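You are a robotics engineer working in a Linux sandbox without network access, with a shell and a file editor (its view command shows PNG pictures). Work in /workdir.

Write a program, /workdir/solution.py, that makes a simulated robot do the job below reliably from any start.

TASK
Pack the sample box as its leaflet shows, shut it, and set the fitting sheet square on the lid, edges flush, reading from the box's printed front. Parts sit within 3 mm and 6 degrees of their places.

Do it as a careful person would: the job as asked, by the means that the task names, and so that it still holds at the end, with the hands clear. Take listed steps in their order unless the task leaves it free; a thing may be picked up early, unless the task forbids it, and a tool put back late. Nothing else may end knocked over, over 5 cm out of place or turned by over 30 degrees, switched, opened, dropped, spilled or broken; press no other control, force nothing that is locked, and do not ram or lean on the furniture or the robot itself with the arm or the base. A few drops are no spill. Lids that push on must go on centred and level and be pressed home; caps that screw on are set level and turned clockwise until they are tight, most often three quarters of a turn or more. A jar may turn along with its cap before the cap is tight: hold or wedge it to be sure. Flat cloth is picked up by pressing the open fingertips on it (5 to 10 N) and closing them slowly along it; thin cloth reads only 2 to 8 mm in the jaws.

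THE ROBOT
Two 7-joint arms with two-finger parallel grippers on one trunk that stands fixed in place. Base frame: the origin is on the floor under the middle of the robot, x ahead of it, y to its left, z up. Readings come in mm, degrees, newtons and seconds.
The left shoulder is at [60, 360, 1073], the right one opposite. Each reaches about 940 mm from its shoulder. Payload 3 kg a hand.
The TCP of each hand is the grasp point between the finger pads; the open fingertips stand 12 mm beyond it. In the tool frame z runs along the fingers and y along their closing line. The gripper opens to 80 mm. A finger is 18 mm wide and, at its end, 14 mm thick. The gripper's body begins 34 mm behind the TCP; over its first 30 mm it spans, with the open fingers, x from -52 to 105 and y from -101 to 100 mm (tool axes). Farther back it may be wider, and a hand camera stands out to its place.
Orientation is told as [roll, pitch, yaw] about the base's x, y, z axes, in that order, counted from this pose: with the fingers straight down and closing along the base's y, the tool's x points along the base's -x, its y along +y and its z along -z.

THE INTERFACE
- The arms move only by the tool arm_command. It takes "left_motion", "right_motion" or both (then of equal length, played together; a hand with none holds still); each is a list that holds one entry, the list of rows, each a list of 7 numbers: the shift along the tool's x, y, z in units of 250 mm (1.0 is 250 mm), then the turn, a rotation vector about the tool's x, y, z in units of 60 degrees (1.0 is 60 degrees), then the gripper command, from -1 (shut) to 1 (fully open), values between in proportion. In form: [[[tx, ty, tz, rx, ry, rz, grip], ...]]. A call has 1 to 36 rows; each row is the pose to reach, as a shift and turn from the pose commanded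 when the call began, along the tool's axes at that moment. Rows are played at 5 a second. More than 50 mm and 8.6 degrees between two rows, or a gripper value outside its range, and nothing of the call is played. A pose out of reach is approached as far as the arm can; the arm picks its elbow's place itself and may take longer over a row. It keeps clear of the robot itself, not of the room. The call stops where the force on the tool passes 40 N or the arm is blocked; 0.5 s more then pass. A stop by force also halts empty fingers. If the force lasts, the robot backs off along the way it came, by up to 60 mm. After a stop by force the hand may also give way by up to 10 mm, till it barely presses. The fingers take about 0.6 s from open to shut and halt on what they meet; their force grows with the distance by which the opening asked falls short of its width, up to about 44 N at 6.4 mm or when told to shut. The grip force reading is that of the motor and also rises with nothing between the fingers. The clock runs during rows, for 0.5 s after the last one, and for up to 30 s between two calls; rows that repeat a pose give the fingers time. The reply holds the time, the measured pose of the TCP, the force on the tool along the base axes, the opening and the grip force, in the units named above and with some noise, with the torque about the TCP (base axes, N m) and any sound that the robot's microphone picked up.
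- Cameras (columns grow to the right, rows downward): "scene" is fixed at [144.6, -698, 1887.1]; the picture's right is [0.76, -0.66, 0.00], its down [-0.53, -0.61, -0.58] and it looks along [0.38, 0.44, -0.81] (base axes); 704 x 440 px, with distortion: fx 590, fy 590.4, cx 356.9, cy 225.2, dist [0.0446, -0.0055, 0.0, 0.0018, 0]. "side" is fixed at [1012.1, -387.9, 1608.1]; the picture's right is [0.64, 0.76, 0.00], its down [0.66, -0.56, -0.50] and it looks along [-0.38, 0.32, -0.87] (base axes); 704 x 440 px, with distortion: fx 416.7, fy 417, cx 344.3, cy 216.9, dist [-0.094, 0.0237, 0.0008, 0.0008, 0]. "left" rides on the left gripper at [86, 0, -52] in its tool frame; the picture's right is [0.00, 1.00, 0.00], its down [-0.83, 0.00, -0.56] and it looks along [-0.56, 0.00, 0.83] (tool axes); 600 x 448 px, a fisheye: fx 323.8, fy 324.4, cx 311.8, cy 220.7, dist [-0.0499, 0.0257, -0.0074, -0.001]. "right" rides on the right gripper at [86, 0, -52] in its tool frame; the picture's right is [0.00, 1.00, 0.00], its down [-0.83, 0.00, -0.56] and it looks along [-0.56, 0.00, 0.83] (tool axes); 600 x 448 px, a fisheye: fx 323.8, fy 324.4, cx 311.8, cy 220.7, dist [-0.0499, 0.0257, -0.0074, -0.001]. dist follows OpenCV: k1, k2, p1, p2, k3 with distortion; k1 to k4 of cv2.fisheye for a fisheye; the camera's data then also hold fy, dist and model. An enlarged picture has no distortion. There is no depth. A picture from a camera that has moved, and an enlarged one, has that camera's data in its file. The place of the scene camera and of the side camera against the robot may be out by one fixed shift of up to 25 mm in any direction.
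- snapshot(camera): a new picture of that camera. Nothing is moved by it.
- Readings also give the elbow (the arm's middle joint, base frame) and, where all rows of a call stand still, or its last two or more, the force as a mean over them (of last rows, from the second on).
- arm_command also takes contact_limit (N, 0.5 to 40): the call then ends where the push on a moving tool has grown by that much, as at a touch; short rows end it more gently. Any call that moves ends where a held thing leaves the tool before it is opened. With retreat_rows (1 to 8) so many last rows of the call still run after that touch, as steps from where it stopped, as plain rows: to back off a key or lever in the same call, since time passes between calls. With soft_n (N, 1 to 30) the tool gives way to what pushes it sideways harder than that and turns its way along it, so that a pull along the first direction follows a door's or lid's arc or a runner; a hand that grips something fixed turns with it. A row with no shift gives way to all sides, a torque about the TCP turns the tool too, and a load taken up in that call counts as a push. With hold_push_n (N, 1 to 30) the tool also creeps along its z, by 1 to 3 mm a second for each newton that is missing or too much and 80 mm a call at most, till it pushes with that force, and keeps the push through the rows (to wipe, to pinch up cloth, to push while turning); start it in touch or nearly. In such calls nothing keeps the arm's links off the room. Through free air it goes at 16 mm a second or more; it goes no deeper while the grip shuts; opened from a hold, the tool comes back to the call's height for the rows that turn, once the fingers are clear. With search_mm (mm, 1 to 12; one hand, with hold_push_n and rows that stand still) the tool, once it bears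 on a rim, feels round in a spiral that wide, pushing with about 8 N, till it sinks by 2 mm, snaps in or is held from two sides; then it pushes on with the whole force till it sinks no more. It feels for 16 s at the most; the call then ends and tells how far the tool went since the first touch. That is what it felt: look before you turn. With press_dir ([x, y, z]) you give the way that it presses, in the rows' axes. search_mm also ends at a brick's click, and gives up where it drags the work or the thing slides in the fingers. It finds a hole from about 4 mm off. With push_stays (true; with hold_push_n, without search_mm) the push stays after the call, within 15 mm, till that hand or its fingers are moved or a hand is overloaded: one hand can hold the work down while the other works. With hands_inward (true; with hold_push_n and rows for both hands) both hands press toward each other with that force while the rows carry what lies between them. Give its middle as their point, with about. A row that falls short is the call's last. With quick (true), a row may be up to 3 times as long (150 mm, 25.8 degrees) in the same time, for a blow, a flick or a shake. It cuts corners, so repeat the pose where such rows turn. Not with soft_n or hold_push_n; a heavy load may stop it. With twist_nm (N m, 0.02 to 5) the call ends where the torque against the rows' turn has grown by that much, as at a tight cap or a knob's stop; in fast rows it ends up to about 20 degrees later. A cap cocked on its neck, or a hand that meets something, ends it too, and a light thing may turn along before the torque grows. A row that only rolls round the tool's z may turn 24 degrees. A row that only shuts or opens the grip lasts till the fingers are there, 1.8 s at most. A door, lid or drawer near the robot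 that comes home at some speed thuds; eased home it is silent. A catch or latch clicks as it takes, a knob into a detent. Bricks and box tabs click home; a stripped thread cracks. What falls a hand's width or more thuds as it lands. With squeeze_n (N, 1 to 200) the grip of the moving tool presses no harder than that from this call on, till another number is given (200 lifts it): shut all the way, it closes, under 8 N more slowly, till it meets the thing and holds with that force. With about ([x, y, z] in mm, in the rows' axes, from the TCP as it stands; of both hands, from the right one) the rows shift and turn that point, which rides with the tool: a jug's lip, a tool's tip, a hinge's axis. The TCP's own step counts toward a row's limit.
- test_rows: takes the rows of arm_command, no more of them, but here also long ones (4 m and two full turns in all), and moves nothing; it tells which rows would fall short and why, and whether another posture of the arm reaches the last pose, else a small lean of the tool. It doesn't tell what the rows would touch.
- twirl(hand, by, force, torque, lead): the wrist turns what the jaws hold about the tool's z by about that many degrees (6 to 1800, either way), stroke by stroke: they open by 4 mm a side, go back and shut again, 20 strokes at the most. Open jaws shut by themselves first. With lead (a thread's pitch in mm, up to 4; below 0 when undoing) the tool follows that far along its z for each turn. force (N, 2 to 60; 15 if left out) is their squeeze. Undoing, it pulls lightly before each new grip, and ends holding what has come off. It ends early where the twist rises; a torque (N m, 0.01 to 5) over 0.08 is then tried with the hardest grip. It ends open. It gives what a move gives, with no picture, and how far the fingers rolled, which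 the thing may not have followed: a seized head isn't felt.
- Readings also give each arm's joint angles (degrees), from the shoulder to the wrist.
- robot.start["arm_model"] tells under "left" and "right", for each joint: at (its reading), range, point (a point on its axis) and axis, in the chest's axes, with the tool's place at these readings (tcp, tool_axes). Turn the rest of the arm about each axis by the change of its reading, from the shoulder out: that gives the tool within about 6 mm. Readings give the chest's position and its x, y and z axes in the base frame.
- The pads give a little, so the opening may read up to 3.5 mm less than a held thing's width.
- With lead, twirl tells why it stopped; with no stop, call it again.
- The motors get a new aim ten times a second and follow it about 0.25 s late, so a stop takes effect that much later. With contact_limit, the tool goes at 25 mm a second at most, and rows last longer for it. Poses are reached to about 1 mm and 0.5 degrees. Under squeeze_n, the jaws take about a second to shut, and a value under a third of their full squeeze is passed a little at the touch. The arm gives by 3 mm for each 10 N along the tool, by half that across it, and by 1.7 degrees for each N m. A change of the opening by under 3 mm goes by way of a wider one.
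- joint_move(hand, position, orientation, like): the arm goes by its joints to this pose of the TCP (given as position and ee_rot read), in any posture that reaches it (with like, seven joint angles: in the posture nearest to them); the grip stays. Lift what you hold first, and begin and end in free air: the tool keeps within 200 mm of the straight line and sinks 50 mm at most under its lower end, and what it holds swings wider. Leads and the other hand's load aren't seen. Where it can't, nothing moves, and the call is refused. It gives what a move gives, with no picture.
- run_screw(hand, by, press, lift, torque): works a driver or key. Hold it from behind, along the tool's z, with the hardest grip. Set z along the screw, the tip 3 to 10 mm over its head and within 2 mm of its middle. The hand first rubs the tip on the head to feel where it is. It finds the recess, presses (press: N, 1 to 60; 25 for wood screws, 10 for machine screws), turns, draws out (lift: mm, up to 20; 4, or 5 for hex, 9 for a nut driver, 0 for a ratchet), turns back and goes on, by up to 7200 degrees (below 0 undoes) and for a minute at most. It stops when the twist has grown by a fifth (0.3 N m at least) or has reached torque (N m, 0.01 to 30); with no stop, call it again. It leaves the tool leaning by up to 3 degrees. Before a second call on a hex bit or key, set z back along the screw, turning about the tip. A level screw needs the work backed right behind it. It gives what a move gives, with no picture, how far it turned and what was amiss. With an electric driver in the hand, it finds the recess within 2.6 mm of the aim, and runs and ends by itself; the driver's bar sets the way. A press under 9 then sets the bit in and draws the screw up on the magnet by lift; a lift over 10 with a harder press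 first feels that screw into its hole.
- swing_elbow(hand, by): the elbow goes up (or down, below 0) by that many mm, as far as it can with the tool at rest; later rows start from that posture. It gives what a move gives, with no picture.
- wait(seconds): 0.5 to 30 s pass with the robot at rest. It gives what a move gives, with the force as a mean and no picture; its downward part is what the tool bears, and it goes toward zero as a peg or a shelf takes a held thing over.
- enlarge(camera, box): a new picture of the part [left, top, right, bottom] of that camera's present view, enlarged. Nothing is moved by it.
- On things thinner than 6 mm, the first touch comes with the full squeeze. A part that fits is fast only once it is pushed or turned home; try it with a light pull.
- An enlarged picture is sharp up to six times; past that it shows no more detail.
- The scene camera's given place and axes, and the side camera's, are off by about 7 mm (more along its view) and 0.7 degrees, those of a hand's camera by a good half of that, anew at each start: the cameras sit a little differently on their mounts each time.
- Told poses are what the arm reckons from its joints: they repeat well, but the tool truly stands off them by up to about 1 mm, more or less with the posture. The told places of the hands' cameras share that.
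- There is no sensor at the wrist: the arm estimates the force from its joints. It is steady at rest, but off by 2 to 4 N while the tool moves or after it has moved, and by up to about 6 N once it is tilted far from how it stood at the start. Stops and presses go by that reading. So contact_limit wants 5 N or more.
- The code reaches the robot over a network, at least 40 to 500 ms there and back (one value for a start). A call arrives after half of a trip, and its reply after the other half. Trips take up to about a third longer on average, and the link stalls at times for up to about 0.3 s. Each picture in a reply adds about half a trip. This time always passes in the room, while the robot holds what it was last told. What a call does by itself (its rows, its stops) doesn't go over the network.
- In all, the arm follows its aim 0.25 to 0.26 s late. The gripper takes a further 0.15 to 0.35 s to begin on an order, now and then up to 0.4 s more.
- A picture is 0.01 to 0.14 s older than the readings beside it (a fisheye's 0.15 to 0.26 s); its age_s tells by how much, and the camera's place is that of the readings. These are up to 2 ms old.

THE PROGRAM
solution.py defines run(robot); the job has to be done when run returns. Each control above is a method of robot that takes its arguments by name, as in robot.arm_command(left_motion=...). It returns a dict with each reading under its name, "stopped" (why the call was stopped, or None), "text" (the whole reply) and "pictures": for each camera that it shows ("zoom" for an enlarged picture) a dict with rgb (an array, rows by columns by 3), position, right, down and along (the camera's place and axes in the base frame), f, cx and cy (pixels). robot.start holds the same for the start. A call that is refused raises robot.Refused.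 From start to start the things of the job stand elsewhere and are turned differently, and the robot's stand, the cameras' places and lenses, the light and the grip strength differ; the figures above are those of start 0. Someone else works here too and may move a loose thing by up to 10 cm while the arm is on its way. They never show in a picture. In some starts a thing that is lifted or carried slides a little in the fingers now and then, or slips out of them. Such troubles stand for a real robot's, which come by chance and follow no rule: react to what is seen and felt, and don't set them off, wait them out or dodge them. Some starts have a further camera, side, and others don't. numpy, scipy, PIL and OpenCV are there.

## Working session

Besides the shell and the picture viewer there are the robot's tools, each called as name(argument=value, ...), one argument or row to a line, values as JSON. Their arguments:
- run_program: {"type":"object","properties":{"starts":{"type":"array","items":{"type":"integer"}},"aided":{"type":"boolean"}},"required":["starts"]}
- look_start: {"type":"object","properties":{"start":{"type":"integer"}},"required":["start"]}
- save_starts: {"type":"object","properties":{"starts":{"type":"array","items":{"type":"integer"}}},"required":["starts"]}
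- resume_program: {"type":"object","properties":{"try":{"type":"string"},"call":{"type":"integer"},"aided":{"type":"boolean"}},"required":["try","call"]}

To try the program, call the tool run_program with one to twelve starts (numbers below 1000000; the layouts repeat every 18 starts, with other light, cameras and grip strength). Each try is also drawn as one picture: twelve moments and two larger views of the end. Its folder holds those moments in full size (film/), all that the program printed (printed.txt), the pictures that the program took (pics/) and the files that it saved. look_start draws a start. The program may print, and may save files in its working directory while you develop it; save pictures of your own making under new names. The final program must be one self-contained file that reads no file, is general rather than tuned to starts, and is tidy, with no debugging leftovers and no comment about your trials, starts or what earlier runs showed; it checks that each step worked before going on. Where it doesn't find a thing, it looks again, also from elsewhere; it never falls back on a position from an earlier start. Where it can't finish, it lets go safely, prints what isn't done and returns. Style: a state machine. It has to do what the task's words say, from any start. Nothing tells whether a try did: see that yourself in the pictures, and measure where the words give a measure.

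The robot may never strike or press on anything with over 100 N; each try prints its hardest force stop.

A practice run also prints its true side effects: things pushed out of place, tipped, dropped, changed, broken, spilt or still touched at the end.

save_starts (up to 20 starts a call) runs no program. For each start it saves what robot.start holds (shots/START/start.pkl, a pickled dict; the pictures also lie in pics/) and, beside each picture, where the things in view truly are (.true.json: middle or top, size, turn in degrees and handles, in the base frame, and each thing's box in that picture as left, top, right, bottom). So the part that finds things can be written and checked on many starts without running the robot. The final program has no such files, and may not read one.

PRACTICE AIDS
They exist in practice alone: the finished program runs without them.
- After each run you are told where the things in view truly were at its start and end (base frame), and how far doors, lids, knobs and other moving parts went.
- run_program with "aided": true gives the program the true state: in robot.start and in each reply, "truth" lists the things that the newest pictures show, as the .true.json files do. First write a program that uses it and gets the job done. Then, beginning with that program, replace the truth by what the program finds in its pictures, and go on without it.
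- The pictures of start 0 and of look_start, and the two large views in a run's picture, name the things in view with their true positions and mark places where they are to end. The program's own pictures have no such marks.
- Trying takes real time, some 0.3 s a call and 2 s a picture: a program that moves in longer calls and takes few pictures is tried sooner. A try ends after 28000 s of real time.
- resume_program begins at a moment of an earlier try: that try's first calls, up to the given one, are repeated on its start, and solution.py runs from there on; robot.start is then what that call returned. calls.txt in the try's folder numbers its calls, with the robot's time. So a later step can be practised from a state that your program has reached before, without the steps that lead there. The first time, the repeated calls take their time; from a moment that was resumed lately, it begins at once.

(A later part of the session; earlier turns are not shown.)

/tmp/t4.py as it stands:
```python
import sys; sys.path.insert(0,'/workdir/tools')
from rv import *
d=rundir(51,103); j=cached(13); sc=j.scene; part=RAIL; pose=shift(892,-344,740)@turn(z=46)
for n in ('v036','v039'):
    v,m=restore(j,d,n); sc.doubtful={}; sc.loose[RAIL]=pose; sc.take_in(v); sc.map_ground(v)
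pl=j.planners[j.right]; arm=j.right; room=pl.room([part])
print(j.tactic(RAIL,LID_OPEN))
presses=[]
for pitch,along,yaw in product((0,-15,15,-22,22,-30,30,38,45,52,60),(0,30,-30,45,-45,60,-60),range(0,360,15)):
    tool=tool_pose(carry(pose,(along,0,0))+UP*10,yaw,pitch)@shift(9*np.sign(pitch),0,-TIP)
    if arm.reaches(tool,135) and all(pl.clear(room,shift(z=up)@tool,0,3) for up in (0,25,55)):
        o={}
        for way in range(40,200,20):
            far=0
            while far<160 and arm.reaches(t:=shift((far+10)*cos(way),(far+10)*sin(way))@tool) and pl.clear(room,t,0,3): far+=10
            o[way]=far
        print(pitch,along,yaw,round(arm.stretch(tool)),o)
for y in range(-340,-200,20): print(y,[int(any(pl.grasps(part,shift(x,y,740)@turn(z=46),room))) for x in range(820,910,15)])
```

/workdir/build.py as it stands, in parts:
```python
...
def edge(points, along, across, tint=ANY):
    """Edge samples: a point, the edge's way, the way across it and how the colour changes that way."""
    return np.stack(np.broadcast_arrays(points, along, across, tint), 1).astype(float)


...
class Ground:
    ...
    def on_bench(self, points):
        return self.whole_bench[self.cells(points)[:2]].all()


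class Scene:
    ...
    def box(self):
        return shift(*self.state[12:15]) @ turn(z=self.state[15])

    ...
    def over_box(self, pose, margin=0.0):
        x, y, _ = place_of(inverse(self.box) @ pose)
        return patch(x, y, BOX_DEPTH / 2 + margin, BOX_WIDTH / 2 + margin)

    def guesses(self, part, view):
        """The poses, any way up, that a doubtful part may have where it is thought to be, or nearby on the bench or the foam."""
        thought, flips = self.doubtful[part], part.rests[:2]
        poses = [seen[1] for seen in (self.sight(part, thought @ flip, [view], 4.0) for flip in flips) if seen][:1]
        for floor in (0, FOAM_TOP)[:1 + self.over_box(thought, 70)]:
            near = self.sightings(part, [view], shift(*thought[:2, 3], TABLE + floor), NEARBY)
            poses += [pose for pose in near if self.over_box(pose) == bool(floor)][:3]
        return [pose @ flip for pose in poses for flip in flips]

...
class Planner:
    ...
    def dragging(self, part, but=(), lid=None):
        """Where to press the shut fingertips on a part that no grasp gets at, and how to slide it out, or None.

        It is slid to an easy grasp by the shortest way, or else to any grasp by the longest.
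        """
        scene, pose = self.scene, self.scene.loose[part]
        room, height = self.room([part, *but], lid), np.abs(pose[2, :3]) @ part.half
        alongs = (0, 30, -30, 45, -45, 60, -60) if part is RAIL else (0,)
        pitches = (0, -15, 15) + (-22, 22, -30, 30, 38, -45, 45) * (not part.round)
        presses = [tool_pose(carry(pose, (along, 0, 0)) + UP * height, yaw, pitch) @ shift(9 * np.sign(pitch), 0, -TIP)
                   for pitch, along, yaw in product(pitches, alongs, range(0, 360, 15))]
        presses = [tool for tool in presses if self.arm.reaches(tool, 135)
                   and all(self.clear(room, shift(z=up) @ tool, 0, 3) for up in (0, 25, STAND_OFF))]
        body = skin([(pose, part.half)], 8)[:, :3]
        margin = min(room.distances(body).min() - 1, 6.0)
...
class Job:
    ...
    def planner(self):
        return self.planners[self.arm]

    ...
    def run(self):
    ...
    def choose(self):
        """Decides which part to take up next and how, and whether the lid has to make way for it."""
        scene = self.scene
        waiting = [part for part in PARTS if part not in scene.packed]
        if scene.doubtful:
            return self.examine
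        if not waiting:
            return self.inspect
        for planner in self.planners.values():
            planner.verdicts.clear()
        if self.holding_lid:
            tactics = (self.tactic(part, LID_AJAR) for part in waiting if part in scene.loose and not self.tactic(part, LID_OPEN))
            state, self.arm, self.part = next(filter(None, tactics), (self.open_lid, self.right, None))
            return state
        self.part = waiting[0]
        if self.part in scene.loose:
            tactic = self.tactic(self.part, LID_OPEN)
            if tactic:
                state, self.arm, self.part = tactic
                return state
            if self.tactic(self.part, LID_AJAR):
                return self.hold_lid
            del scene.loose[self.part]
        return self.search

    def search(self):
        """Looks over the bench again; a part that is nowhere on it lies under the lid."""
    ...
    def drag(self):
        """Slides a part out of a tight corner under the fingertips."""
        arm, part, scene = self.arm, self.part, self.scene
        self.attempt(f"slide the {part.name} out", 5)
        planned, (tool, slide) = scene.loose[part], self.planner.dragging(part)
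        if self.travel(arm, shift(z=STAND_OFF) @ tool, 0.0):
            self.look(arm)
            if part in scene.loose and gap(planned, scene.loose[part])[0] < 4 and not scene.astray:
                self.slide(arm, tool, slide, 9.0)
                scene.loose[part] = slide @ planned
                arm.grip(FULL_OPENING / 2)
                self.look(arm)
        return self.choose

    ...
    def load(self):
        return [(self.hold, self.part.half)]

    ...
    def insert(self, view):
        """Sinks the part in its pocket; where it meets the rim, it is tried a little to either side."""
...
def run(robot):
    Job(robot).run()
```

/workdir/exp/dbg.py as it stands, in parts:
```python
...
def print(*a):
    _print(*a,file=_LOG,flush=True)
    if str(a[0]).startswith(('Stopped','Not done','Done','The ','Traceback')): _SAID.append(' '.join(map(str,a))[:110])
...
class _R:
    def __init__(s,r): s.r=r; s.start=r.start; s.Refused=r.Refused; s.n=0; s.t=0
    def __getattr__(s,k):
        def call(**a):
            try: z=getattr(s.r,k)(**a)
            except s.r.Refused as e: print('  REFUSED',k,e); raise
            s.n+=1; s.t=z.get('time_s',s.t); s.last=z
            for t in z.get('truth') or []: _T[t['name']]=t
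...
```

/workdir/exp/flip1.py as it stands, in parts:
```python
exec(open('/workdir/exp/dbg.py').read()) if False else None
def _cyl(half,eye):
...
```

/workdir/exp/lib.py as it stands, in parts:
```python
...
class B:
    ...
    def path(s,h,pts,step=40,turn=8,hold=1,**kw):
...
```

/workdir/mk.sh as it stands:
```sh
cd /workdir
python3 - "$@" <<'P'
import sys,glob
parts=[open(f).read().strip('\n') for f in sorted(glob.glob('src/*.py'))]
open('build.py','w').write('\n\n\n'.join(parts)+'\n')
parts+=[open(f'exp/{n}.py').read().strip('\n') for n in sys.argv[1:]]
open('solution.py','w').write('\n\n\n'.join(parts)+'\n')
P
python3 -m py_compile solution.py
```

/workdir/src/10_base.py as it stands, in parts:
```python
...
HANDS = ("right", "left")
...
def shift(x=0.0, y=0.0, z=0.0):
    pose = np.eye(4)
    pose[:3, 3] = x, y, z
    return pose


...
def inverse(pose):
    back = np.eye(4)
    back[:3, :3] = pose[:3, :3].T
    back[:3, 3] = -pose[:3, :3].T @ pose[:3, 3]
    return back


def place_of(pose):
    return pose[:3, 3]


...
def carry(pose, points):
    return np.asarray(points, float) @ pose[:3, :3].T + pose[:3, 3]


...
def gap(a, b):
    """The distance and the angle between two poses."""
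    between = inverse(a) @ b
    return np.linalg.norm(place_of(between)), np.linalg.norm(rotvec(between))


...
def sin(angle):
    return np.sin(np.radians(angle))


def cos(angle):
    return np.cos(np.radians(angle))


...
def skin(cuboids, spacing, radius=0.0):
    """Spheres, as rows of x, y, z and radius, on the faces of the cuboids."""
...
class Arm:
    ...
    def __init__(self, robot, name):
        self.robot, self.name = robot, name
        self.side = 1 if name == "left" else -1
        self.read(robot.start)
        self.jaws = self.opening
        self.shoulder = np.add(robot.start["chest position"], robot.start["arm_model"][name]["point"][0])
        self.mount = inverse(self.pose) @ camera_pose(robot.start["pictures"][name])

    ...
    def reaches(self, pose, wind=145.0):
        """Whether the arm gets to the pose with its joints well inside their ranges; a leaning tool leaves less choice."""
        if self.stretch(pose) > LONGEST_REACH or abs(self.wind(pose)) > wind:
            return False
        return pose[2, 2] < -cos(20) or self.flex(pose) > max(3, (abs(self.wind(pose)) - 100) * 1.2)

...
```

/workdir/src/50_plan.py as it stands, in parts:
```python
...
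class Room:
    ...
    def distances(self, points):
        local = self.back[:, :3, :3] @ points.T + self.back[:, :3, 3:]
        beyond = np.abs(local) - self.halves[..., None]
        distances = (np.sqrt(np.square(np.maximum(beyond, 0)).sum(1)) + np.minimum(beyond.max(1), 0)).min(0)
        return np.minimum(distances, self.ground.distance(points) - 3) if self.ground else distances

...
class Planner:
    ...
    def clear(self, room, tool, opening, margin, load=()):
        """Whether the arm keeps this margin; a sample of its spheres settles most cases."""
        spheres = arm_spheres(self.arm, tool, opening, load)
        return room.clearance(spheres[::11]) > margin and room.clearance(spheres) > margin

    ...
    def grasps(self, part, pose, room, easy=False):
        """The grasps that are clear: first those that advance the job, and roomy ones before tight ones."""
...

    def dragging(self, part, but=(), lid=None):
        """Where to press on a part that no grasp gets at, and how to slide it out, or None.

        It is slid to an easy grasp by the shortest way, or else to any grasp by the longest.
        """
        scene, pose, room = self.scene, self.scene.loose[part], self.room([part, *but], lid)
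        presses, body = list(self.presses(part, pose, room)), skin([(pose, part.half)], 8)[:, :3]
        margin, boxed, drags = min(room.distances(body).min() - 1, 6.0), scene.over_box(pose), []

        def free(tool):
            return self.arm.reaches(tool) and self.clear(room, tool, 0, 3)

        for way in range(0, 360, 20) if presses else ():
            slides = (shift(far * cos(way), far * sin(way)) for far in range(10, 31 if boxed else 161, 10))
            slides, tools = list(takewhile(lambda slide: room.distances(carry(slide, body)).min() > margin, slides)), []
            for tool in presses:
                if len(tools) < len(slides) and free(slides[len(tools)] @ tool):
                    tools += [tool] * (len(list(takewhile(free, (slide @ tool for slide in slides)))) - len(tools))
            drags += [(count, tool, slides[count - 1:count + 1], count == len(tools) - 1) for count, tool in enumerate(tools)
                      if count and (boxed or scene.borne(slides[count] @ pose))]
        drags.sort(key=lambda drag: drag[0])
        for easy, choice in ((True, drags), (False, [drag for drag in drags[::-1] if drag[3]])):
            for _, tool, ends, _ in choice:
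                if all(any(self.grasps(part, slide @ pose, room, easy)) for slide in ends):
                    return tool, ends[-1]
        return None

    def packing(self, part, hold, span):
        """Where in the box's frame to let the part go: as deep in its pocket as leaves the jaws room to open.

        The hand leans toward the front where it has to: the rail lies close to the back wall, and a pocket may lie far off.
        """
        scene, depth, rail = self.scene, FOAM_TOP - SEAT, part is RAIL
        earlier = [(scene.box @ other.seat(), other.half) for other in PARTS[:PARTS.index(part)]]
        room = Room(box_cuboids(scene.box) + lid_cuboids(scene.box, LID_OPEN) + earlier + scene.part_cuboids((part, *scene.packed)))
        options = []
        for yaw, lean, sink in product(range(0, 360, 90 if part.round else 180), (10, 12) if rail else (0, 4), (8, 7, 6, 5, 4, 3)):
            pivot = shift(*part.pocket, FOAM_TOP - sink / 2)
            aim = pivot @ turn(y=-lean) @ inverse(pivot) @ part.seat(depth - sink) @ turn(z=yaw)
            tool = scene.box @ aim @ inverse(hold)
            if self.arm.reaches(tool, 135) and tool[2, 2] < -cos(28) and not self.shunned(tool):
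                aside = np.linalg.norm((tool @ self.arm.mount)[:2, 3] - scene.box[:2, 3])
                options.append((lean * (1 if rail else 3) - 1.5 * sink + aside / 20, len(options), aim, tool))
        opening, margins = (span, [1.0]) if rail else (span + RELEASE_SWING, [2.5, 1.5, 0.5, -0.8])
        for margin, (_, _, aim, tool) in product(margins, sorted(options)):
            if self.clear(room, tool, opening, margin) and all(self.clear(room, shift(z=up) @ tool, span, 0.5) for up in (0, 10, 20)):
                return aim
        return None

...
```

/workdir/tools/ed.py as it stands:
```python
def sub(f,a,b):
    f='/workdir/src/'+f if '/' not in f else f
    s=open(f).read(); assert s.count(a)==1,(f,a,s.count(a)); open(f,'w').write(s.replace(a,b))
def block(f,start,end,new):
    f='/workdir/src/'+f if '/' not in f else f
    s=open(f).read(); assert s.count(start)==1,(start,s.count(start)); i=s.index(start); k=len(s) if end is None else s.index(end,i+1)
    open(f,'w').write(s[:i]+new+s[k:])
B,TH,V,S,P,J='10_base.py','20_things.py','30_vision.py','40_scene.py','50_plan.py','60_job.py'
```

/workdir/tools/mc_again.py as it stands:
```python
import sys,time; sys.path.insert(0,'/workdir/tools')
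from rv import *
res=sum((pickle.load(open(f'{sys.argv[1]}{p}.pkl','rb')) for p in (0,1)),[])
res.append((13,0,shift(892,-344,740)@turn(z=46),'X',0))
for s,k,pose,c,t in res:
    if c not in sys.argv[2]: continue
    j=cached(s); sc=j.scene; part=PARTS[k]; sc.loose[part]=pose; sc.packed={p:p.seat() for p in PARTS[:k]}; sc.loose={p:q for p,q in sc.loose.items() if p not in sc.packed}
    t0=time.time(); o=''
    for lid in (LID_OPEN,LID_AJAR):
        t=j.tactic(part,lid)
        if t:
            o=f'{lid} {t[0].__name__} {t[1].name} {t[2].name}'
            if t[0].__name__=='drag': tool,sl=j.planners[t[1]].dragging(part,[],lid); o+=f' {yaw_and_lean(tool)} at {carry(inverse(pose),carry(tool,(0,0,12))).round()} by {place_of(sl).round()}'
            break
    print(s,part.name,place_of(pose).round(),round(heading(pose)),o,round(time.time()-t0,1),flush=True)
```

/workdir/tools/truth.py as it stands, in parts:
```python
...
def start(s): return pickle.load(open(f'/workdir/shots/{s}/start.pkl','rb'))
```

```bash
cd /workdir && cat > /tmp/e1.py <<'E'
import sys; sys.path.insert(0,'/workdir/tools')
from ed import *
sub(S,"""    def guesses(self, part, view):""","""    def borne(self, pose):
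        \"\"\"Whether a place is well away from the bench's front edge.\"\"\"
        return self.ground.on_bench(place_of(pose)) or (inverse(self.box) @ pose)[0, 3] > 0

    def guesses(self, part, view):""")
E
python3 /tmp/e1.py; sh mk.sh dbg; export OMP_NUM_THREADS=1; python3 tools/mc_again.py /tmp/mcr Xd | cut -c1-170 & python3 /tmp/t4.py | head -1 | cut -c1-100; wait
```

```text
None
0 rail [ 844. -236.  740.] -5 150.0 drag right rail (np.float64(59.99999999999999), array([0., 0., 0.])) at [ 0.  0. 10.] by [ -9. -49.   0.] 4.6
4 rail [ 864. -147.  740.] 78 150.0 drag right rail (np.float64(-0.0), array([  0., -15.,   0.])) at [-43.  -9.  12.] by [  28. -158.    0.] 3.0
6 rail [ 928. -337.  740.] 132 150.0 drag right rail (np.float64(15.000000000000002), array([ -0., -22.,  -0.])) at [26. -7. 13.] by [-103.   38.    0.] 3.3
8 rail [ 846. -193.  740.] 108 150.0 drag right rail (np.float64(29.999999999999996), array([ -0., -15.,   0.])) at [-28.  -9.  12.] by [-50.   0.   0.] 2.6
8 rail [ 869. -286.  740.] 97 150.0 drag right rail (np.float64(-0.0), array([  0., -15.,   0.])) at [-1. -9. 12.] by [-60.   0.   0.] 3.1
12 rail [ 720. -233.  740.] 10 150.0 drag right rail (np.float64(105.00000000000001), array([ 0., 30., -0.])) at [ 1. -8. 14.] by [94. 34.  0.] 4.1
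14 rail [ 770. -156.  740.] 105 150.0 drag right rail (np.float64(75.0), array([0., 0., 0.])) at [-45.   0.  10.] by [  9. -49.   0.] 12.3
16 rail [ 741. -108.  740.] 39 150.0 drag right rail (np.float64(44.99999999999999), array([  0., -15.,   0.])) at [-51.   1.  12.] by [-45. -78.   0.] 4.5
16 rail [ 737. -128.  740.] 40 150.0 drag right rail (np.float64(29.999999999999996), array([0., 0., 0.])) at [-45.   0.  10.] by [-35. -61.   0.] 5.8
1 rail [ 754. -206.  740.] -6 150.0 drag right rail (np.float64(-75.00000000000003), array([0., 0., 0.])) at [-45.   0.  10.] by [-120.    0.    0.] 11.3
3 rail [ 778. -152.  740.] 160 150.0 drag right rail (np.float64(-0.0), array([0., 0., 0.])) at [-45.   0.  10.] by [ -7. -39.   0.] 2.6
11 rail [ 899. -265.  740.] 93 150.0 drag right rail (np.float64(29.999999999999996), array([  0., -22.,  -0.])) at [-41.  -7.  13.] by [-12. -69.   0.] 2.9
11 rail [ 926. -239.  740.] 101  2.0
11 rail [ 956. -350.  740.] 112  1.1
11 rail [ 959. -380.  740.] 115  1.1
13 rail [ 942. -231.  740.] 36 150.0 drag right rail (np.float64(14.999999999999998), array([ -0., -30.,   0.])) at [-38.  -3.  14.] by [-80.   0.   0.] 1.3
13 rail [ 881. -331.  740.] 41 150.0 drag right rail (np.float64(-30.00000000000003), array([  0., -30.,  -0.])) at [33. -7. 14.] by [-15.  26.   0.] 4.5
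13 rail [ 907. -348.  740.] 28  1.5
13 rail [ 926. -288.  740.] 50 150.0 drag right rail (np.float64(-0.0), array([  0., -30.,   0.])) at [ 5. -6. 14.] by [-75.  27.   0.] 1.7
13 rail [ 880. -311.  740.] 41 150.0 drag right rail (np.float64(-14.999999999999998), array([  0., -22.,   0.])) at [35. -7. 13.] by [-23.  19.   0.] 7.7
13 rail [ 974. -262.  740.] 35 150.0 drag right rail (np.float64(-14.999999999999996), array([  0., -30.,  -0.])) at [-55.  -6.  14.] by [-70.   0.   0.] 1.8
13 rail [ 891. -311.  740.] 33 150.0 drag right rail (np.float64(-30.00000000000003), array([  0., -30.,  -0.])) at [34. -7. 14.] by [-28.  10.   0.] 6.3
15 rail [ 906. -175.  740.] 119 150.0 drag right rail (np.float64(165.0), array([ 0., 38.,  0.])) at [-35.  -5.  16.] by [ 16. -89.   0.] 3.5
15 rail [ 943. -164.  740.] 129  1.1
15 rail [ 911. -137.  740.] 118 22.0 drag right rail (np.float64(-0.0), array([  0., -30.,   0.])) at [56. -7. 14.] by [-56.  21.   0.] 3.7
17 rail [818. -66. 740.] 13 150.0 drag right rail (np.float64(90.0), array([0., 0., 0.])) at [-45.   0.  10.] by [ 12. -69.   0.] 3.6
17 rail [823. -42. 740.] 26 150.0 drag right rail (np.float64(105.00000000000001), array([ -0., -22.,  -0.])) at [-58.   8.  13.] by [ 16. -89.   0.] 2.8
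13 rail [ 892. -344.  740.] 46  10.4
```

```bash
cd /workdir && cat > /tmp/e1.py <<'E'
import sys; sys.path.insert(0,'/workdir/tools')
from ed import *
block(P,"    def dragging(self, part,","    def packing(self","""    def drags(self, part, room):
        \"\"\"For each direction, the ever longer slides that a part can make under the fingertips, as (tool, slide).\"\"\"
        pose = self.scene.loose[part]
        presses, body = list(self.presses(part, pose, room)), skin([(pose, part.half)], 8)[:, :3]
        margin, boxed = min(room.distances(body).min() - 1, 6.0), self.scene.over_box(pose)

        def open_to(slide):
            return room.distances(carry(slide, body)).min() > margin and (boxed or self.scene.borne(slide @ pose))

        def free(tool):
            return self.arm.reaches(tool) and self.clear(room, tool, 0, 3)

        for way in range(0, 360, 20) if presses else ():
            slides = list(takewhile(open_to, (shift(far * cos(way), far * sin(way)) for far in range(10, 31 if boxed else 161, 10))))
            tools = []
            for tool in presses:
                if len(tools) < len(slides) and free(slides[len(tools)] @ tool):
                    tools += [tool] * (len(list(takewhile(free, (slide @ tool for slide in slides)))) - len(tools))
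            if len(tools) > 1:
                yield list(zip(tools, slides))

    def dragging(self, part, but=(), lid=None):
        \"\"\"The shortest drag that leads to an easy grasp, or else a long one that leads to any; or None.\"\"\"
        pose, room = self.scene.loose[part], self.room([part, *but], lid)
        runs = sorted(self.drags(part, room), key=len, reverse=True)
        short = [run[count - 2:count] for count in range(2, 17) for run in runs if count <= len(run)]
        for easy, ends in [(True, ends) for ends in short] + [(False, run[-2:]) for run in runs]:
            if all(any(self.grasps(part, slide @ pose, room, easy)) for _, slide in ends):
                return ends[-1]
        return None

    def inching(self, part):
        \"\"\"A drag that only brings the part nearer to the box, so that the next one may do more; or None.\"\"\"
        def distance(slide):
            return gap(slide @ self.scene.loose[part], self.scene.box)[0]

        drags = (run[-1] for run in self.drags(part, self.room([part])) if distance(run[-1][1]) < distance(shift()) - 18)
        return min(drags, key=lambda drag: distance(drag[1]), default=None)

""")
sub(J,"""                return self.hold_lid
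            del scene.loose[self.part]""","""                return self.hold_lid
            self.arm = self.right
            if self.planner.inching(self.part):
                return self.drag
            del scene.loose[self.part]""")
sub(J,"self.planner.dragging(part)\n","self.planner.dragging(part) or self.planner.inching(part)\n")
E
python3 /tmp/e1.py; sh mk.sh dbg; sed -i 's/^print(j.tactic(RAIL,LID_OPEN))/print(j.tactic(RAIL,LID_OPEN),pl.inching(RAIL)); sys.exit()/' /tmp/t4.py; python3 /tmp/t4.py; python3 tools/mc_again.py /tmp/mcr X | cut -c1-170
```

```text
None (array([[  -0.84,    0.26,    0.48,  914.57],
       [   0.22,    0.97,   -0.13, -322.88],
       [  -0.5 ,    0.  ,   -0.87,  764.89],
       [   0.  ,    0.  ,    0.  ,    1.  ]]), array([[  1. ,   0. ,   0. , -25. ],
       [  0. ,   1. ,   0. ,  43.3],
       [  0. ,   0. ,   1. ,   0. ],
       [  0. ,   0. ,   0. ,   1. ]]))
12 rail [ 720. -233.  740.] 10 150.0 drag right rail (np.float64(105.00000000000001), array([ 0., 30., -0.])) at [ 1. -8. 14.] by [94. 34.  0.] 4.0
1 rail [ 754. -206.  740.] -6 150.0 drag right rail (np.float64(-75.00000000000003), array([0., 0., 0.])) at [-45.   0.  10.] by [-120.    0.    0.] 11.5
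11 rail [ 899. -265.  740.] 93 150.0 drag right rail (np.float64(29.999999999999996), array([  0., -22.,  -0.])) at [-41.  -7.  13.] by [-12. -69.   0.] 3.0
11 rail [ 926. -239.  740.] 101  2.1
11 rail [ 956. -350.  740.] 112  1.1
11 rail [ 959. -380.  740.] 115  1.1
13 rail [ 942. -231.  740.] 36 150.0 drag right rail (np.float64(14.999999999999998), array([ -0., -30.,   0.])) at [-38.  -3.  14.] by [-80.   0.   0.] 1.4
13 rail [ 881. -331.  740.] 41 150.0 drag right rail (np.float64(-30.00000000000003), array([  0., -30.,  -0.])) at [33. -7. 14.] by [-15.  26.   0.] 3.8
13 rail [ 907. -348.  740.] 28  1.5
13 rail [ 926. -288.  740.] 50 150.0 drag right rail (np.float64(-0.0), array([  0., -30.,   0.])) at [ 5. -6. 14.] by [-75.  27.   0.] 1.8
13 rail [ 880. -311.  740.] 41 150.0 drag right rail (np.float64(-30.00000000000003), array([  0., -30.,  -0.])) at [ 3. -7. 14.] by [23. 19.  0.] 4.9
13 rail [ 974. -262.  740.] 35 150.0 drag right rail (np.float64(-14.999999999999996), array([  0., -30.,  -0.])) at [-55.  -6.  14.] by [-66.  24.   0.] 1.8
13 rail [ 891. -311.  740.] 33 150.0 drag right rail (np.float64(-30.00000000000003), array([ -0., -22.,  -0.])) at [ 4. -7. 13.] by [-5. 30.  0.] 6.7
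15 rail [ 906. -175.  740.] 119 150.0 drag right rail (np.float64(165.0), array([-0., 30.,  0.])) at [25. -6. 14.] by [-69. -58.   0.] 3.3
15 rail [ 943. -164.  740.] 129  1.1
15 rail [ 911. -137.  740.] 118 22.0 drag right rail (np.float64(-0.0), array([  0., -30.,   0.])) at [56. -7. 14.] by [-56.  21.   0.] 3.9
13 rail [ 892. -344.  740.] 46  10.3
```

```bash
cd /workdir && cat > /tmp/e1.py <<'E'
import sys; sys.path.insert(0,'/workdir/tools')
from ed import *
block(S,"    def borne(self, pose):","    def guesses(self","")
sub(P,"""        margin, boxed = min(room.distances(body).min() - 1, 6.0), self.scene.over_box(pose)

        def open_to(slide):
            return room.distances(carry(slide, body)).min() > margin and (boxed or self.scene.borne(slide @ pose))
""","""        margin, boxed = min(room.distances(body).min() - 1, 6.0), scene.over_box(pose)

        def open_to(slide):
            place = place_of(slide @ pose)
            borne = boxed or scene.ground.on_bench(place) or place[0] > min(pose[0, 3], scene.box[0, 3])
            return borne and room.distances(carry(slide, body)).min() > margin
""")
sub(P,"""        pose = self.scene.loose[part]
        presses, body""","""        scene, pose = self.scene, self.scene.loose[part]
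        presses, body""")
E
python3 /tmp/e1.py; sh mk.sh dbg; export OMP_NUM_THREADS=1; nohup python3 tools/mc_move.py 0 8 1 2 3 4 5 6 > /tmp/mcA.txt 2>&1 &
```

```text
(no output)
```

run_program(
  starts=[103],
  aided=true,
)

```text
start 103: the program ran to its end; ended at 578 s after 348 calls; force stops 0; side effects: none; picture: runs/052_start103/film.png
truly, at the start (base frame, mm): white sample box middle [607.0, 49.0, 759.0], turned -90.0 degrees; sample rail middle [881.0, -265.0, 740.0], turned 42.0 degrees; large show block middle [484.0, -164.0, 743.0], turned 172.0 degrees; medium show block middle [588.0, -228.0, 741.0], turned 165.0 degrees; small show block middle [608.0, -138.0, 740.0], turned -72.0 degrees; yellow grease pot middle [755.0, -25.0, 744.0], turned -23.0 degrees; white cap pot middle [775.0, -192.0, 743.0], turned -119.0 degrees; orange seal pack middle [488.0, -4.0, 742.0], turned -60.0 degrees; fitting sheet middle [705.0, 288.0, 765.0], turned 10.0 degrees; blue camera head middle [572.0, -338.0, 779.0], turned -90.0 degrees; green magnet head middle [634.0, -338.0, 781.0], turned -90.0 degrees; red probe head middle [696.0, -338.0, 775.0], turned -90.0 degrees; tool block middle [665.0, -338.0, 763.0], turned -90.0 degrees; yellow nozzle head middle [758.0, -338.0, 776.0], turned -90.0 degrees; dock post middle [645.0, -428.0, 775.0], turned -94.0 degrees; sample box lid middle [753.0, 49.0, 827.0], turned to 150.0 degrees (shut 0.0, open 150.0)
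truly, at the end (base frame, mm): white sample box middle [608.0, 48.0, 759.0], turned -90.0 degrees; sample rail middle [654.0, 48.0, 764.0], turned 90.0 degrees; large show block middle [608.0, 106.0, 767.0], turned -91.0 degrees; medium show block middle [608.0, 36.0, 765.0], turned 90.0 degrees; small show block middle [607.0, -23.0, 764.0], turned -91.0 degrees; yellow grease pot middle [562.0, 112.0, 768.0], turned 126.0 degrees; white cap pot middle [560.0, -14.0, 767.0], turned 1.0 degrees; orange seal pack middle [560.0, 49.0, 766.0], turned -90.0 degrees; fitting sheet middle [609.0, 48.0, 791.0], turned -90.0 degrees; blue camera head middle [572.0, -338.0, 779.0], turned -90.0 degrees; green magnet head middle [634.0, -338.0, 781.0], turned -90.0 degrees; dock post middle [645.0, -428.0, 775.0], turned -94.0 degrees; red probe head middle [696.0, -338.0, 775.0], turned -90.0 degrees; tool block middle [665.0, -338.0, 763.0], turned -90.0 degrees
truly, parts that move: sample box lid turns from 0 (shut) to 150 (open) degrees: 150 at the start, -0 to 150 on the way, -0 at the end
Done.
```

```bash
cd /workdir && sed -n 11,50p runs/052_start103/log.txt | cut -c1-170; cat /tmp/mcA.txt
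```

```text
   find yellow pot [149. -75.  14.] v022
#22 t=37 pick rail r
   v026 no box
#26 t=60 close_on  57 [  0. -24.   0.] jaws 42.39954260045712 out [0. 0. 1.]
   grip 20.0
   v034 no box
   v034 held w 20.0 d [-0.68 -0.55  0.49] [ 0.01 -0.01 -0.29] 
#34 t=71 set_aside rail r
   parking [ 105.  -225.    10.2] [ 0.    0.   86.81] (np.float64(86.56460890556174), array([  0.13, -23.99,  -0.  ]))
   v037 no box
   v037 held w 20.0 d [-0.12 -0.08  0.14] [ 0.11 -0.    0.15] 
#42 t=84 pick rail r
   elbow [-6.2, 43.9, 20.7, 100.6, 16.9, 33.9, -92.2]
   v046 no box
#46 t=88 close_on  87 [ 0. -0.  0.] jaws 36.0 out [0. 0. 1.]
   grip 20.0
   v054 no box
   v054 held w 20.0 d [ 0.19 -0.53  0.38] [ 0.07  0.23 -0.27] 
#54 t=99 pack rail r
   v056 held w 20.0 d [-0.33 -0.01  0.11] [-0.   -0.16  0.04] in box [ 0.94  1.27 46.24] [-9.72 -0.15 -0.16]
   v059 held w 20.0 d [-0.04 -0.05  0.02] [ 0.01  0.05 -0.01] in box [-0.53  1.75 16.39] [-10.19   0.14   0.31]
   v062 held w 20.0 d [ 0.03 -0.    0.03] [ 0.01 -0.01 -0.  ] in box [-0.33  1.88  2.25] [-9.84 -0.23  0.25]
   v066 pocket [-0.08  1.76 -0.06] [-0.05  0.    0.31]
Packed the rail.
#66 t=115 centre_rail 
   v076 pocket [-0.18  0.12  0.01] [0.02 0.01 0.29]
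#76 t=132 centre_rail 
#76 t=132 pick small block r
#79 t=137 close_on  108 [0. 0. 0.] jaws 42.0 out [0. 0. 1.]
   grip 25.5
   v087 held w 25.5 d [ 0.36 -0.5  -1.18] [ 0.03 -0.22 -0.06] in box [-115.53    0.37   31.86] [ 0.11 -0.59 17.98]
#87 t=147 pack small block r
   v089 held w 25.5 d [ 0.08 -0.08 -0.03] [-0.03 -0.04  0.02] in box [ 1.37 -0.65 47.01] [-4.    0.16 -0.04]
   v092 held w 25.5 d [ 0.15 -0.04 -0.02] [-0.04  0.16  0.02] in box [ 0.07  1.19 15.88] [-3.77 -0.17 -0.06]
   v095 held w 25.5 d [-0.02 -0.01  0.06] [-0.03  0.08  0.04] in box [0.41 0.79 6.21] [-0.02 -0.01 -0.11]
   v099 pocket [0.87 0.93 0.01] [-0.01  0.02 -0.16]
Packed the small block.
#99 t=162 pick medium block r
   v102 no box
#102 t=165 close_on  75 [ 0. 24.  0.] jaws 66.0 out [0. 0. 1.]
0 small block [ 485. -372.] 119 ........ rack [ 665. -438.]
0 medium block [ 773. -162.] 7 LLL....L rack [ 665. -438.]
0 large block [ 724. -247.] 98 .......L rack [ 665. -438.]
0 white pot [ 721. -342.] -2 ........ rack [ 665. -438.]
0 orange pack [ 568. -278.] 77 ........ rack [ 665. -438.]
0 yellow pot [ 658. -204.] -2 ........ rack [ 665. -438.]
2 small block [ 672. -314.] 69 ........ rack [ 664. -388.]
2 medium block [ 574. -250.] 75 ........ rack [ 664. -388.]
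2 large block [ 668. -236.] 90 ........ rack [ 664. -388.]
2 white pot [ 466. -138.] -7 ........ rack [ 664. -388.]
2 orange pack [ 563. -176.] 70 ........ rack [ 664. -388.]
2 yellow pot [485.  22.] -7 ........ rack [ 664. -388.]
4 small block [ 811. -305.] 152 ........ rack [ 666. -438.]
4 medium block [ 493. -218.] 134 ........ rack [ 666. -438.]
4 large block [ 709. -214.] 118 .L.L..L. rack [ 666. -438.]
4 white pot [ 658. -304.] -2 ........ rack [ 666. -438.]
4 orange pack [ 564. -263.] 82 ........ rack [ 666. -438.]
4 yellow pot [ 653. -363.] -2 ........ rack [ 666. -438.]
6 small block [ 680. -318.] 67 ........ rack [ 665. -439.]
6 large block [ 637. -220.] 55 ........ rack [ 665. -439.]
6 white pot [ 488. -340.] -1 ........ rack [ 665. -439.]
6 orange pack [ 484. -139.] 65 ........ rack [ 665. -439.]
6 yellow pot [ 484. -216.] -1 ........ rack [ 665. -439.]
8 small block [ 620. -209.] 88 ......o. rack [ 665. -439.]
8 medium block [ 510. -345.] 4 ........ rack [ 665. -439.]
8 large block [ 716. -212.] 114 ........ rack [ 665. -439.]
8 white pot [ 636. -329.] 7 ........ rack [ 665. -439.]
8 orange pack [ 569. -260.] 96 ........ rack [ 665. -439.]
8 yellow pot [ 495. -195.] 7 ........ rack [ 665. -439.]
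10 small block [ 600. -350.] 126 ........ rack [ 667. -439.]
10 medium block [ 868. -292.] 84 ....X... rack [ 667. -439.]
10 large block [ 693. -271.] 37 ........ rack [ 667. -439.]
10 white pot [ 745. -358.] 11 ........ rack [ 667. -439.]
10 orange pack [ 586. -265.] 78 ........ rack [ 667. -439.]
10 yellow pot [ 478. -316.] 11 ........ rack [ 667. -439.]
12 small block [ 471. -143.] 118 ........ rack [ 665. -288.]
12 medium block [ 656. -185.] 20 ........ rack [ 665. -288.]
12 large block [474. -39.] 30 ........ rack [ 665. -288.]
12 white pot [512.  43.] -1 ........ rack [ 665. -288.]
12 orange pack [ 570. -100.] 142 ........ rack [ 665. -288.]
12 yellow pot [643. -86.] -1 ........ rack [ 665. -288.]
14 small block [ 730. -247.] 137 ........ rack [ 665. -438.]
14 medium block [ 564. -303.] 44 ........ rack [ 665. -438.]
14 large block [811. -92.] 109 .LLLLLLL rack [ 665. -438.]
14 white pot [ 521. -233.] 2 ........ rack [ 665. -438.]
14 orange pack [ 649. -242.] 27 ........ rack [ 665. -438.]
14 yellow pot [ 723. -159.] 2 .....LL. rack [ 665. -438.]
16 small block [ 639. -166.] 56 ........ rack [ 665. -387.]
16 medium block [ 507. -231.] 87 ........ rack [ 665. -387.]
16 large block [ 482. -113.] 108 ........ rack [ 665. -387.]
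16 white pot [ 813. -263.] -6 ........ rack [ 665. -387.]
16 orange pack [ 562. -197.] 75 ........ rack [ 665. -387.]
16 yellow pot [ 651. -300.] -6 ........ rack [ 665. -387.]
```

resume_program(
  try="051_start103",
  call=43,
  aided=true,
)

```text
start 103: the program crashed; ended at 109 s after 0 calls; force stops 0; side effects: none; picture: runs/053_start103/film.png
truly, at the start (base frame, mm): white sample box middle [607.0, 49.0, 759.0], turned -90.0 degrees; sample rail middle [881.0, -265.0, 740.0], turned 42.0 degrees; large show block middle [484.0, -164.0, 743.0], turned 172.0 degrees; medium show block middle [588.0, -228.0, 741.0], turned 165.0 degrees; small show block middle [608.0, -138.0, 740.0], turned -72.0 degrees; yellow grease pot middle [755.0, -25.0, 744.0], turned -23.0 degrees; white cap pot middle [775.0, -192.0, 743.0], turned -119.0 degrees; orange seal pack middle [488.0, -4.0, 742.0], turned -60.0 degrees; fitting sheet middle [705.0, 288.0, 765.0], turned 10.0 degrees; blue camera head middle [572.0, -338.0, 779.0], turned -90.0 degrees; green magnet head middle [634.0, -338.0, 781.0], turned -90.0 degrees; red probe head middle [696.0, -338.0, 775.0], turned -90.0 degrees; tool block middle [665.0, -338.0, 763.0], turned -90.0 degrees; yellow nozzle head middle [758.0, -338.0, 776.0], turned -90.0 degrees; dock post middle [645.0, -428.0, 775.0], turned -94.0 degrees; sample box lid middle [753.0, 49.0, 827.0], turned to 150.0 degrees (shut 0.0, open 150.0)
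truly, at the end (base frame, mm): white sample box middle [607.0, 49.0, 759.0], turned -90.0 degrees; sample rail middle [892.0, -344.0, 740.0], turned 46.0 degrees; large show block middle [484.0, -164.0, 743.0], turned 172.0 degrees; medium show block middle [588.0, -228.0, 741.0], turned 165.0 degrees; small show block middle [608.0, -138.0, 740.0], turned -72.0 degrees; yellow grease pot middle [755.0, -25.0, 744.0], turned -23.0 degrees; white cap pot middle [775.0, -192.0, 743.0], turned -119.0 degrees; orange seal pack middle [488.0, -4.0, 742.0], turned -60.0 degrees; fitting sheet middle [705.0, 288.0, 765.0], turned 10.0 degrees; blue camera head middle [572.0, -338.0, 779.0], turned -90.0 degrees; green magnet head middle [634.0, -338.0, 781.0], turned -90.0 degrees; red probe head middle [696.0, -338.0, 775.0], turned -90.0 degrees; tool block middle [665.0, -338.0, 763.0], turned -90.0 degrees; yellow nozzle head middle [758.0, -338.0, 776.0], turned -90.0 degrees; dock post middle [645.0, -428.0, 775.0], turned -94.0 degrees; dock post middle [745.0, -428.0, 775.0], turned -85.0 degrees
truly, parts that move: sample box lid turns from 0 (shut) to 150 (open) degrees: 150 at the start, 150 to 150 on the way, 150 at the end
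Traceback (most recent call last):
  File "solution.py", line 2579, in run
    j=_J[0]=Job(_R(robot))
            ~~~^^^^^^^^^^^
  File "solution.py", line 1843, in __init__
    self.right, self.left = (Arm(robot, name) for name in HANDS)
    ^^^^^^^^^^^^^^^^^^^^^
  File "solution.py", line 1843, in <genexpr>
    self.right, self.left = (Arm(robot, name) for name in HANDS)
                             ~~~^^^^^^^^^^^^^
  File "solution.py", line 172, in __init__
    self.mount = inverse(self.pose) @ camera_pose(robot.start["pictures"][name])
                                                  ~~~~~~~~~~~~~~~~~~~~~~~^^^^^^
KeyError: 'left'
```

```bash
cd /workdir && sed -n 70,100p exp/dbg.py; python3 - <<'E'
import sys; sys.path.insert(0,'/workdir/tools')
from ed import *
sub('/workdir/exp/dbg.py',"    def __init__(s,r): s.r=r; s.start=r.start; s.Refused=r.Refused; s.n=0; s.t=0\n","""    def __init__(s,r):
        s.r=r; s.start=r.start; s.Refused=r.Refused; s.n=0; s.t=0
        if not all(h in r.start.get('pictures',{}) for h in HANDS):
            z={h:r.snapshot(camera=h) for h in HANDS}; s.start={**r.start,**z['left'],'pictures':{h:z[h]['pictures'][h] for h in HANDS}}
            s.start.setdefault('arm_model',{h:{'point':[[60,360*k,0]]} for h,k in (('left',1),('right',-1))})
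""")
import pickle; st=pickle.load(open('shots/13/start.pkl','rb')); print(st['arm_model']['right']['point'][0], st.keys())
E
sh mk.sh dbg
```

```text
def run(robot):
    j=_J[0]=Job(_R(robot))
    try: j.run()
    except Exception: print(traceback.format_exc())
    _print(' | '.join(_SAID)); print('calls',j.robot.n,'time',j.robot.t,'cpu',round(time.process_time()))
[60.0, -360.0, 0.0] dict_keys(['stopped', 'text', 'time_s', 'left_position', 'left_ee_rot', 'left_contact_force', 'left_moment', 'left_gripper_width', 'left_gripper_force', 'left_joint angles', 'left_elbow', 'right_position', 'right_ee_rot', 'right_contact_force', 'right_moment', 'right_gripper_width', 'right_gripper_force', 'right_joint angles', 'right_elbow', 'chest position', 'chest axes', 'pictures', 'arm_model'])
```

resume_program(
  try="051_start103",
  call=43,
  aided=true,
)

```text
start 103: the program ran to its end; ended at 722 s after 316 calls; force stops 0; side effects: none; picture: runs/054_start103/film.png
truly, at the start (base frame, mm): white sample box middle [607.0, 49.0, 759.0], turned -90.0 degrees; sample rail middle [881.0, -265.0, 740.0], turned 42.0 degrees; large show block middle [484.0, -164.0, 743.0], turned 172.0 degrees; medium show block middle [588.0, -228.0, 741.0], turned 165.0 degrees; small show block middle [608.0, -138.0, 740.0], turned -72.0 degrees; yellow grease pot middle [755.0, -25.0, 744.0], turned -23.0 degrees; white cap pot middle [775.0, -192.0, 743.0], turned -119.0 degrees; orange seal pack middle [488.0, -4.0, 742.0], turned -60.0 degrees; fitting sheet middle [705.0, 288.0, 765.0], turned 10.0 degrees; blue camera head middle [572.0, -338.0, 779.0], turned -90.0 degrees; green magnet head middle [634.0, -338.0, 781.0], turned -90.0 degrees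; red probe head middle [696.0, -338.0, 775.0], turned -90.0 degrees; tool block middle [665.0, -338.0, 763.0], turned -90.0 degrees; yellow nozzle head middle [758.0, -338.0, 776.0], turned -90.0 degrees; dock post middle [645.0, -428.0, 775.0], turned -94.0 degrees; sample box lid middle [753.0, 49.0, 827.0], turned to 150.0 degrees (shut 0.0, open 150.0)
truly, at the end (base frame, mm): white sample box middle [592.0, 59.0, 759.0], turned -92.0 degrees; sample rail middle [640.0, 57.0, 764.0], turned -92.0 degrees; large show block middle [595.0, 116.0, 767.0], turned -93.0 degrees; medium show block middle [593.0, 45.0, 765.0], turned -92.0 degrees; small show block middle [590.0, -14.0, 764.0], turned -92.0 degrees; yellow grease pot middle [548.0, 123.0, 768.0], turned 168.0 degrees; white cap pot middle [544.0, -2.0, 767.0], turned -1.0 degrees; orange seal pack middle [544.0, 60.0, 766.0], turned 88.0 degrees; fitting sheet middle [705.0, 288.0, 765.0], turned 10.0 degrees; blue camera head middle [572.0, -338.0, 779.0], turned -90.0 degrees; green magnet head middle [634.0, -338.0, 781.0], turned -90.0 degrees; dock post middle [645.0, -428.0, 775.0], turned -94.0 degrees; red probe head middle [696.0, -338.0, 775.0], turned -90.0 degrees; tool block middle [665.0, -338.0, 763.0], turned -90.0 degrees
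truly, parts that move: sample box lid turns from 0 (shut) to 150 (open) degrees: 150 at the start, 20.2 to 150 on the way, 150 at the end
Stopped: could not get the yellow pot into its pocket | Not done: pack the yellow pot, shut the lid, set the sheet on the lid
```

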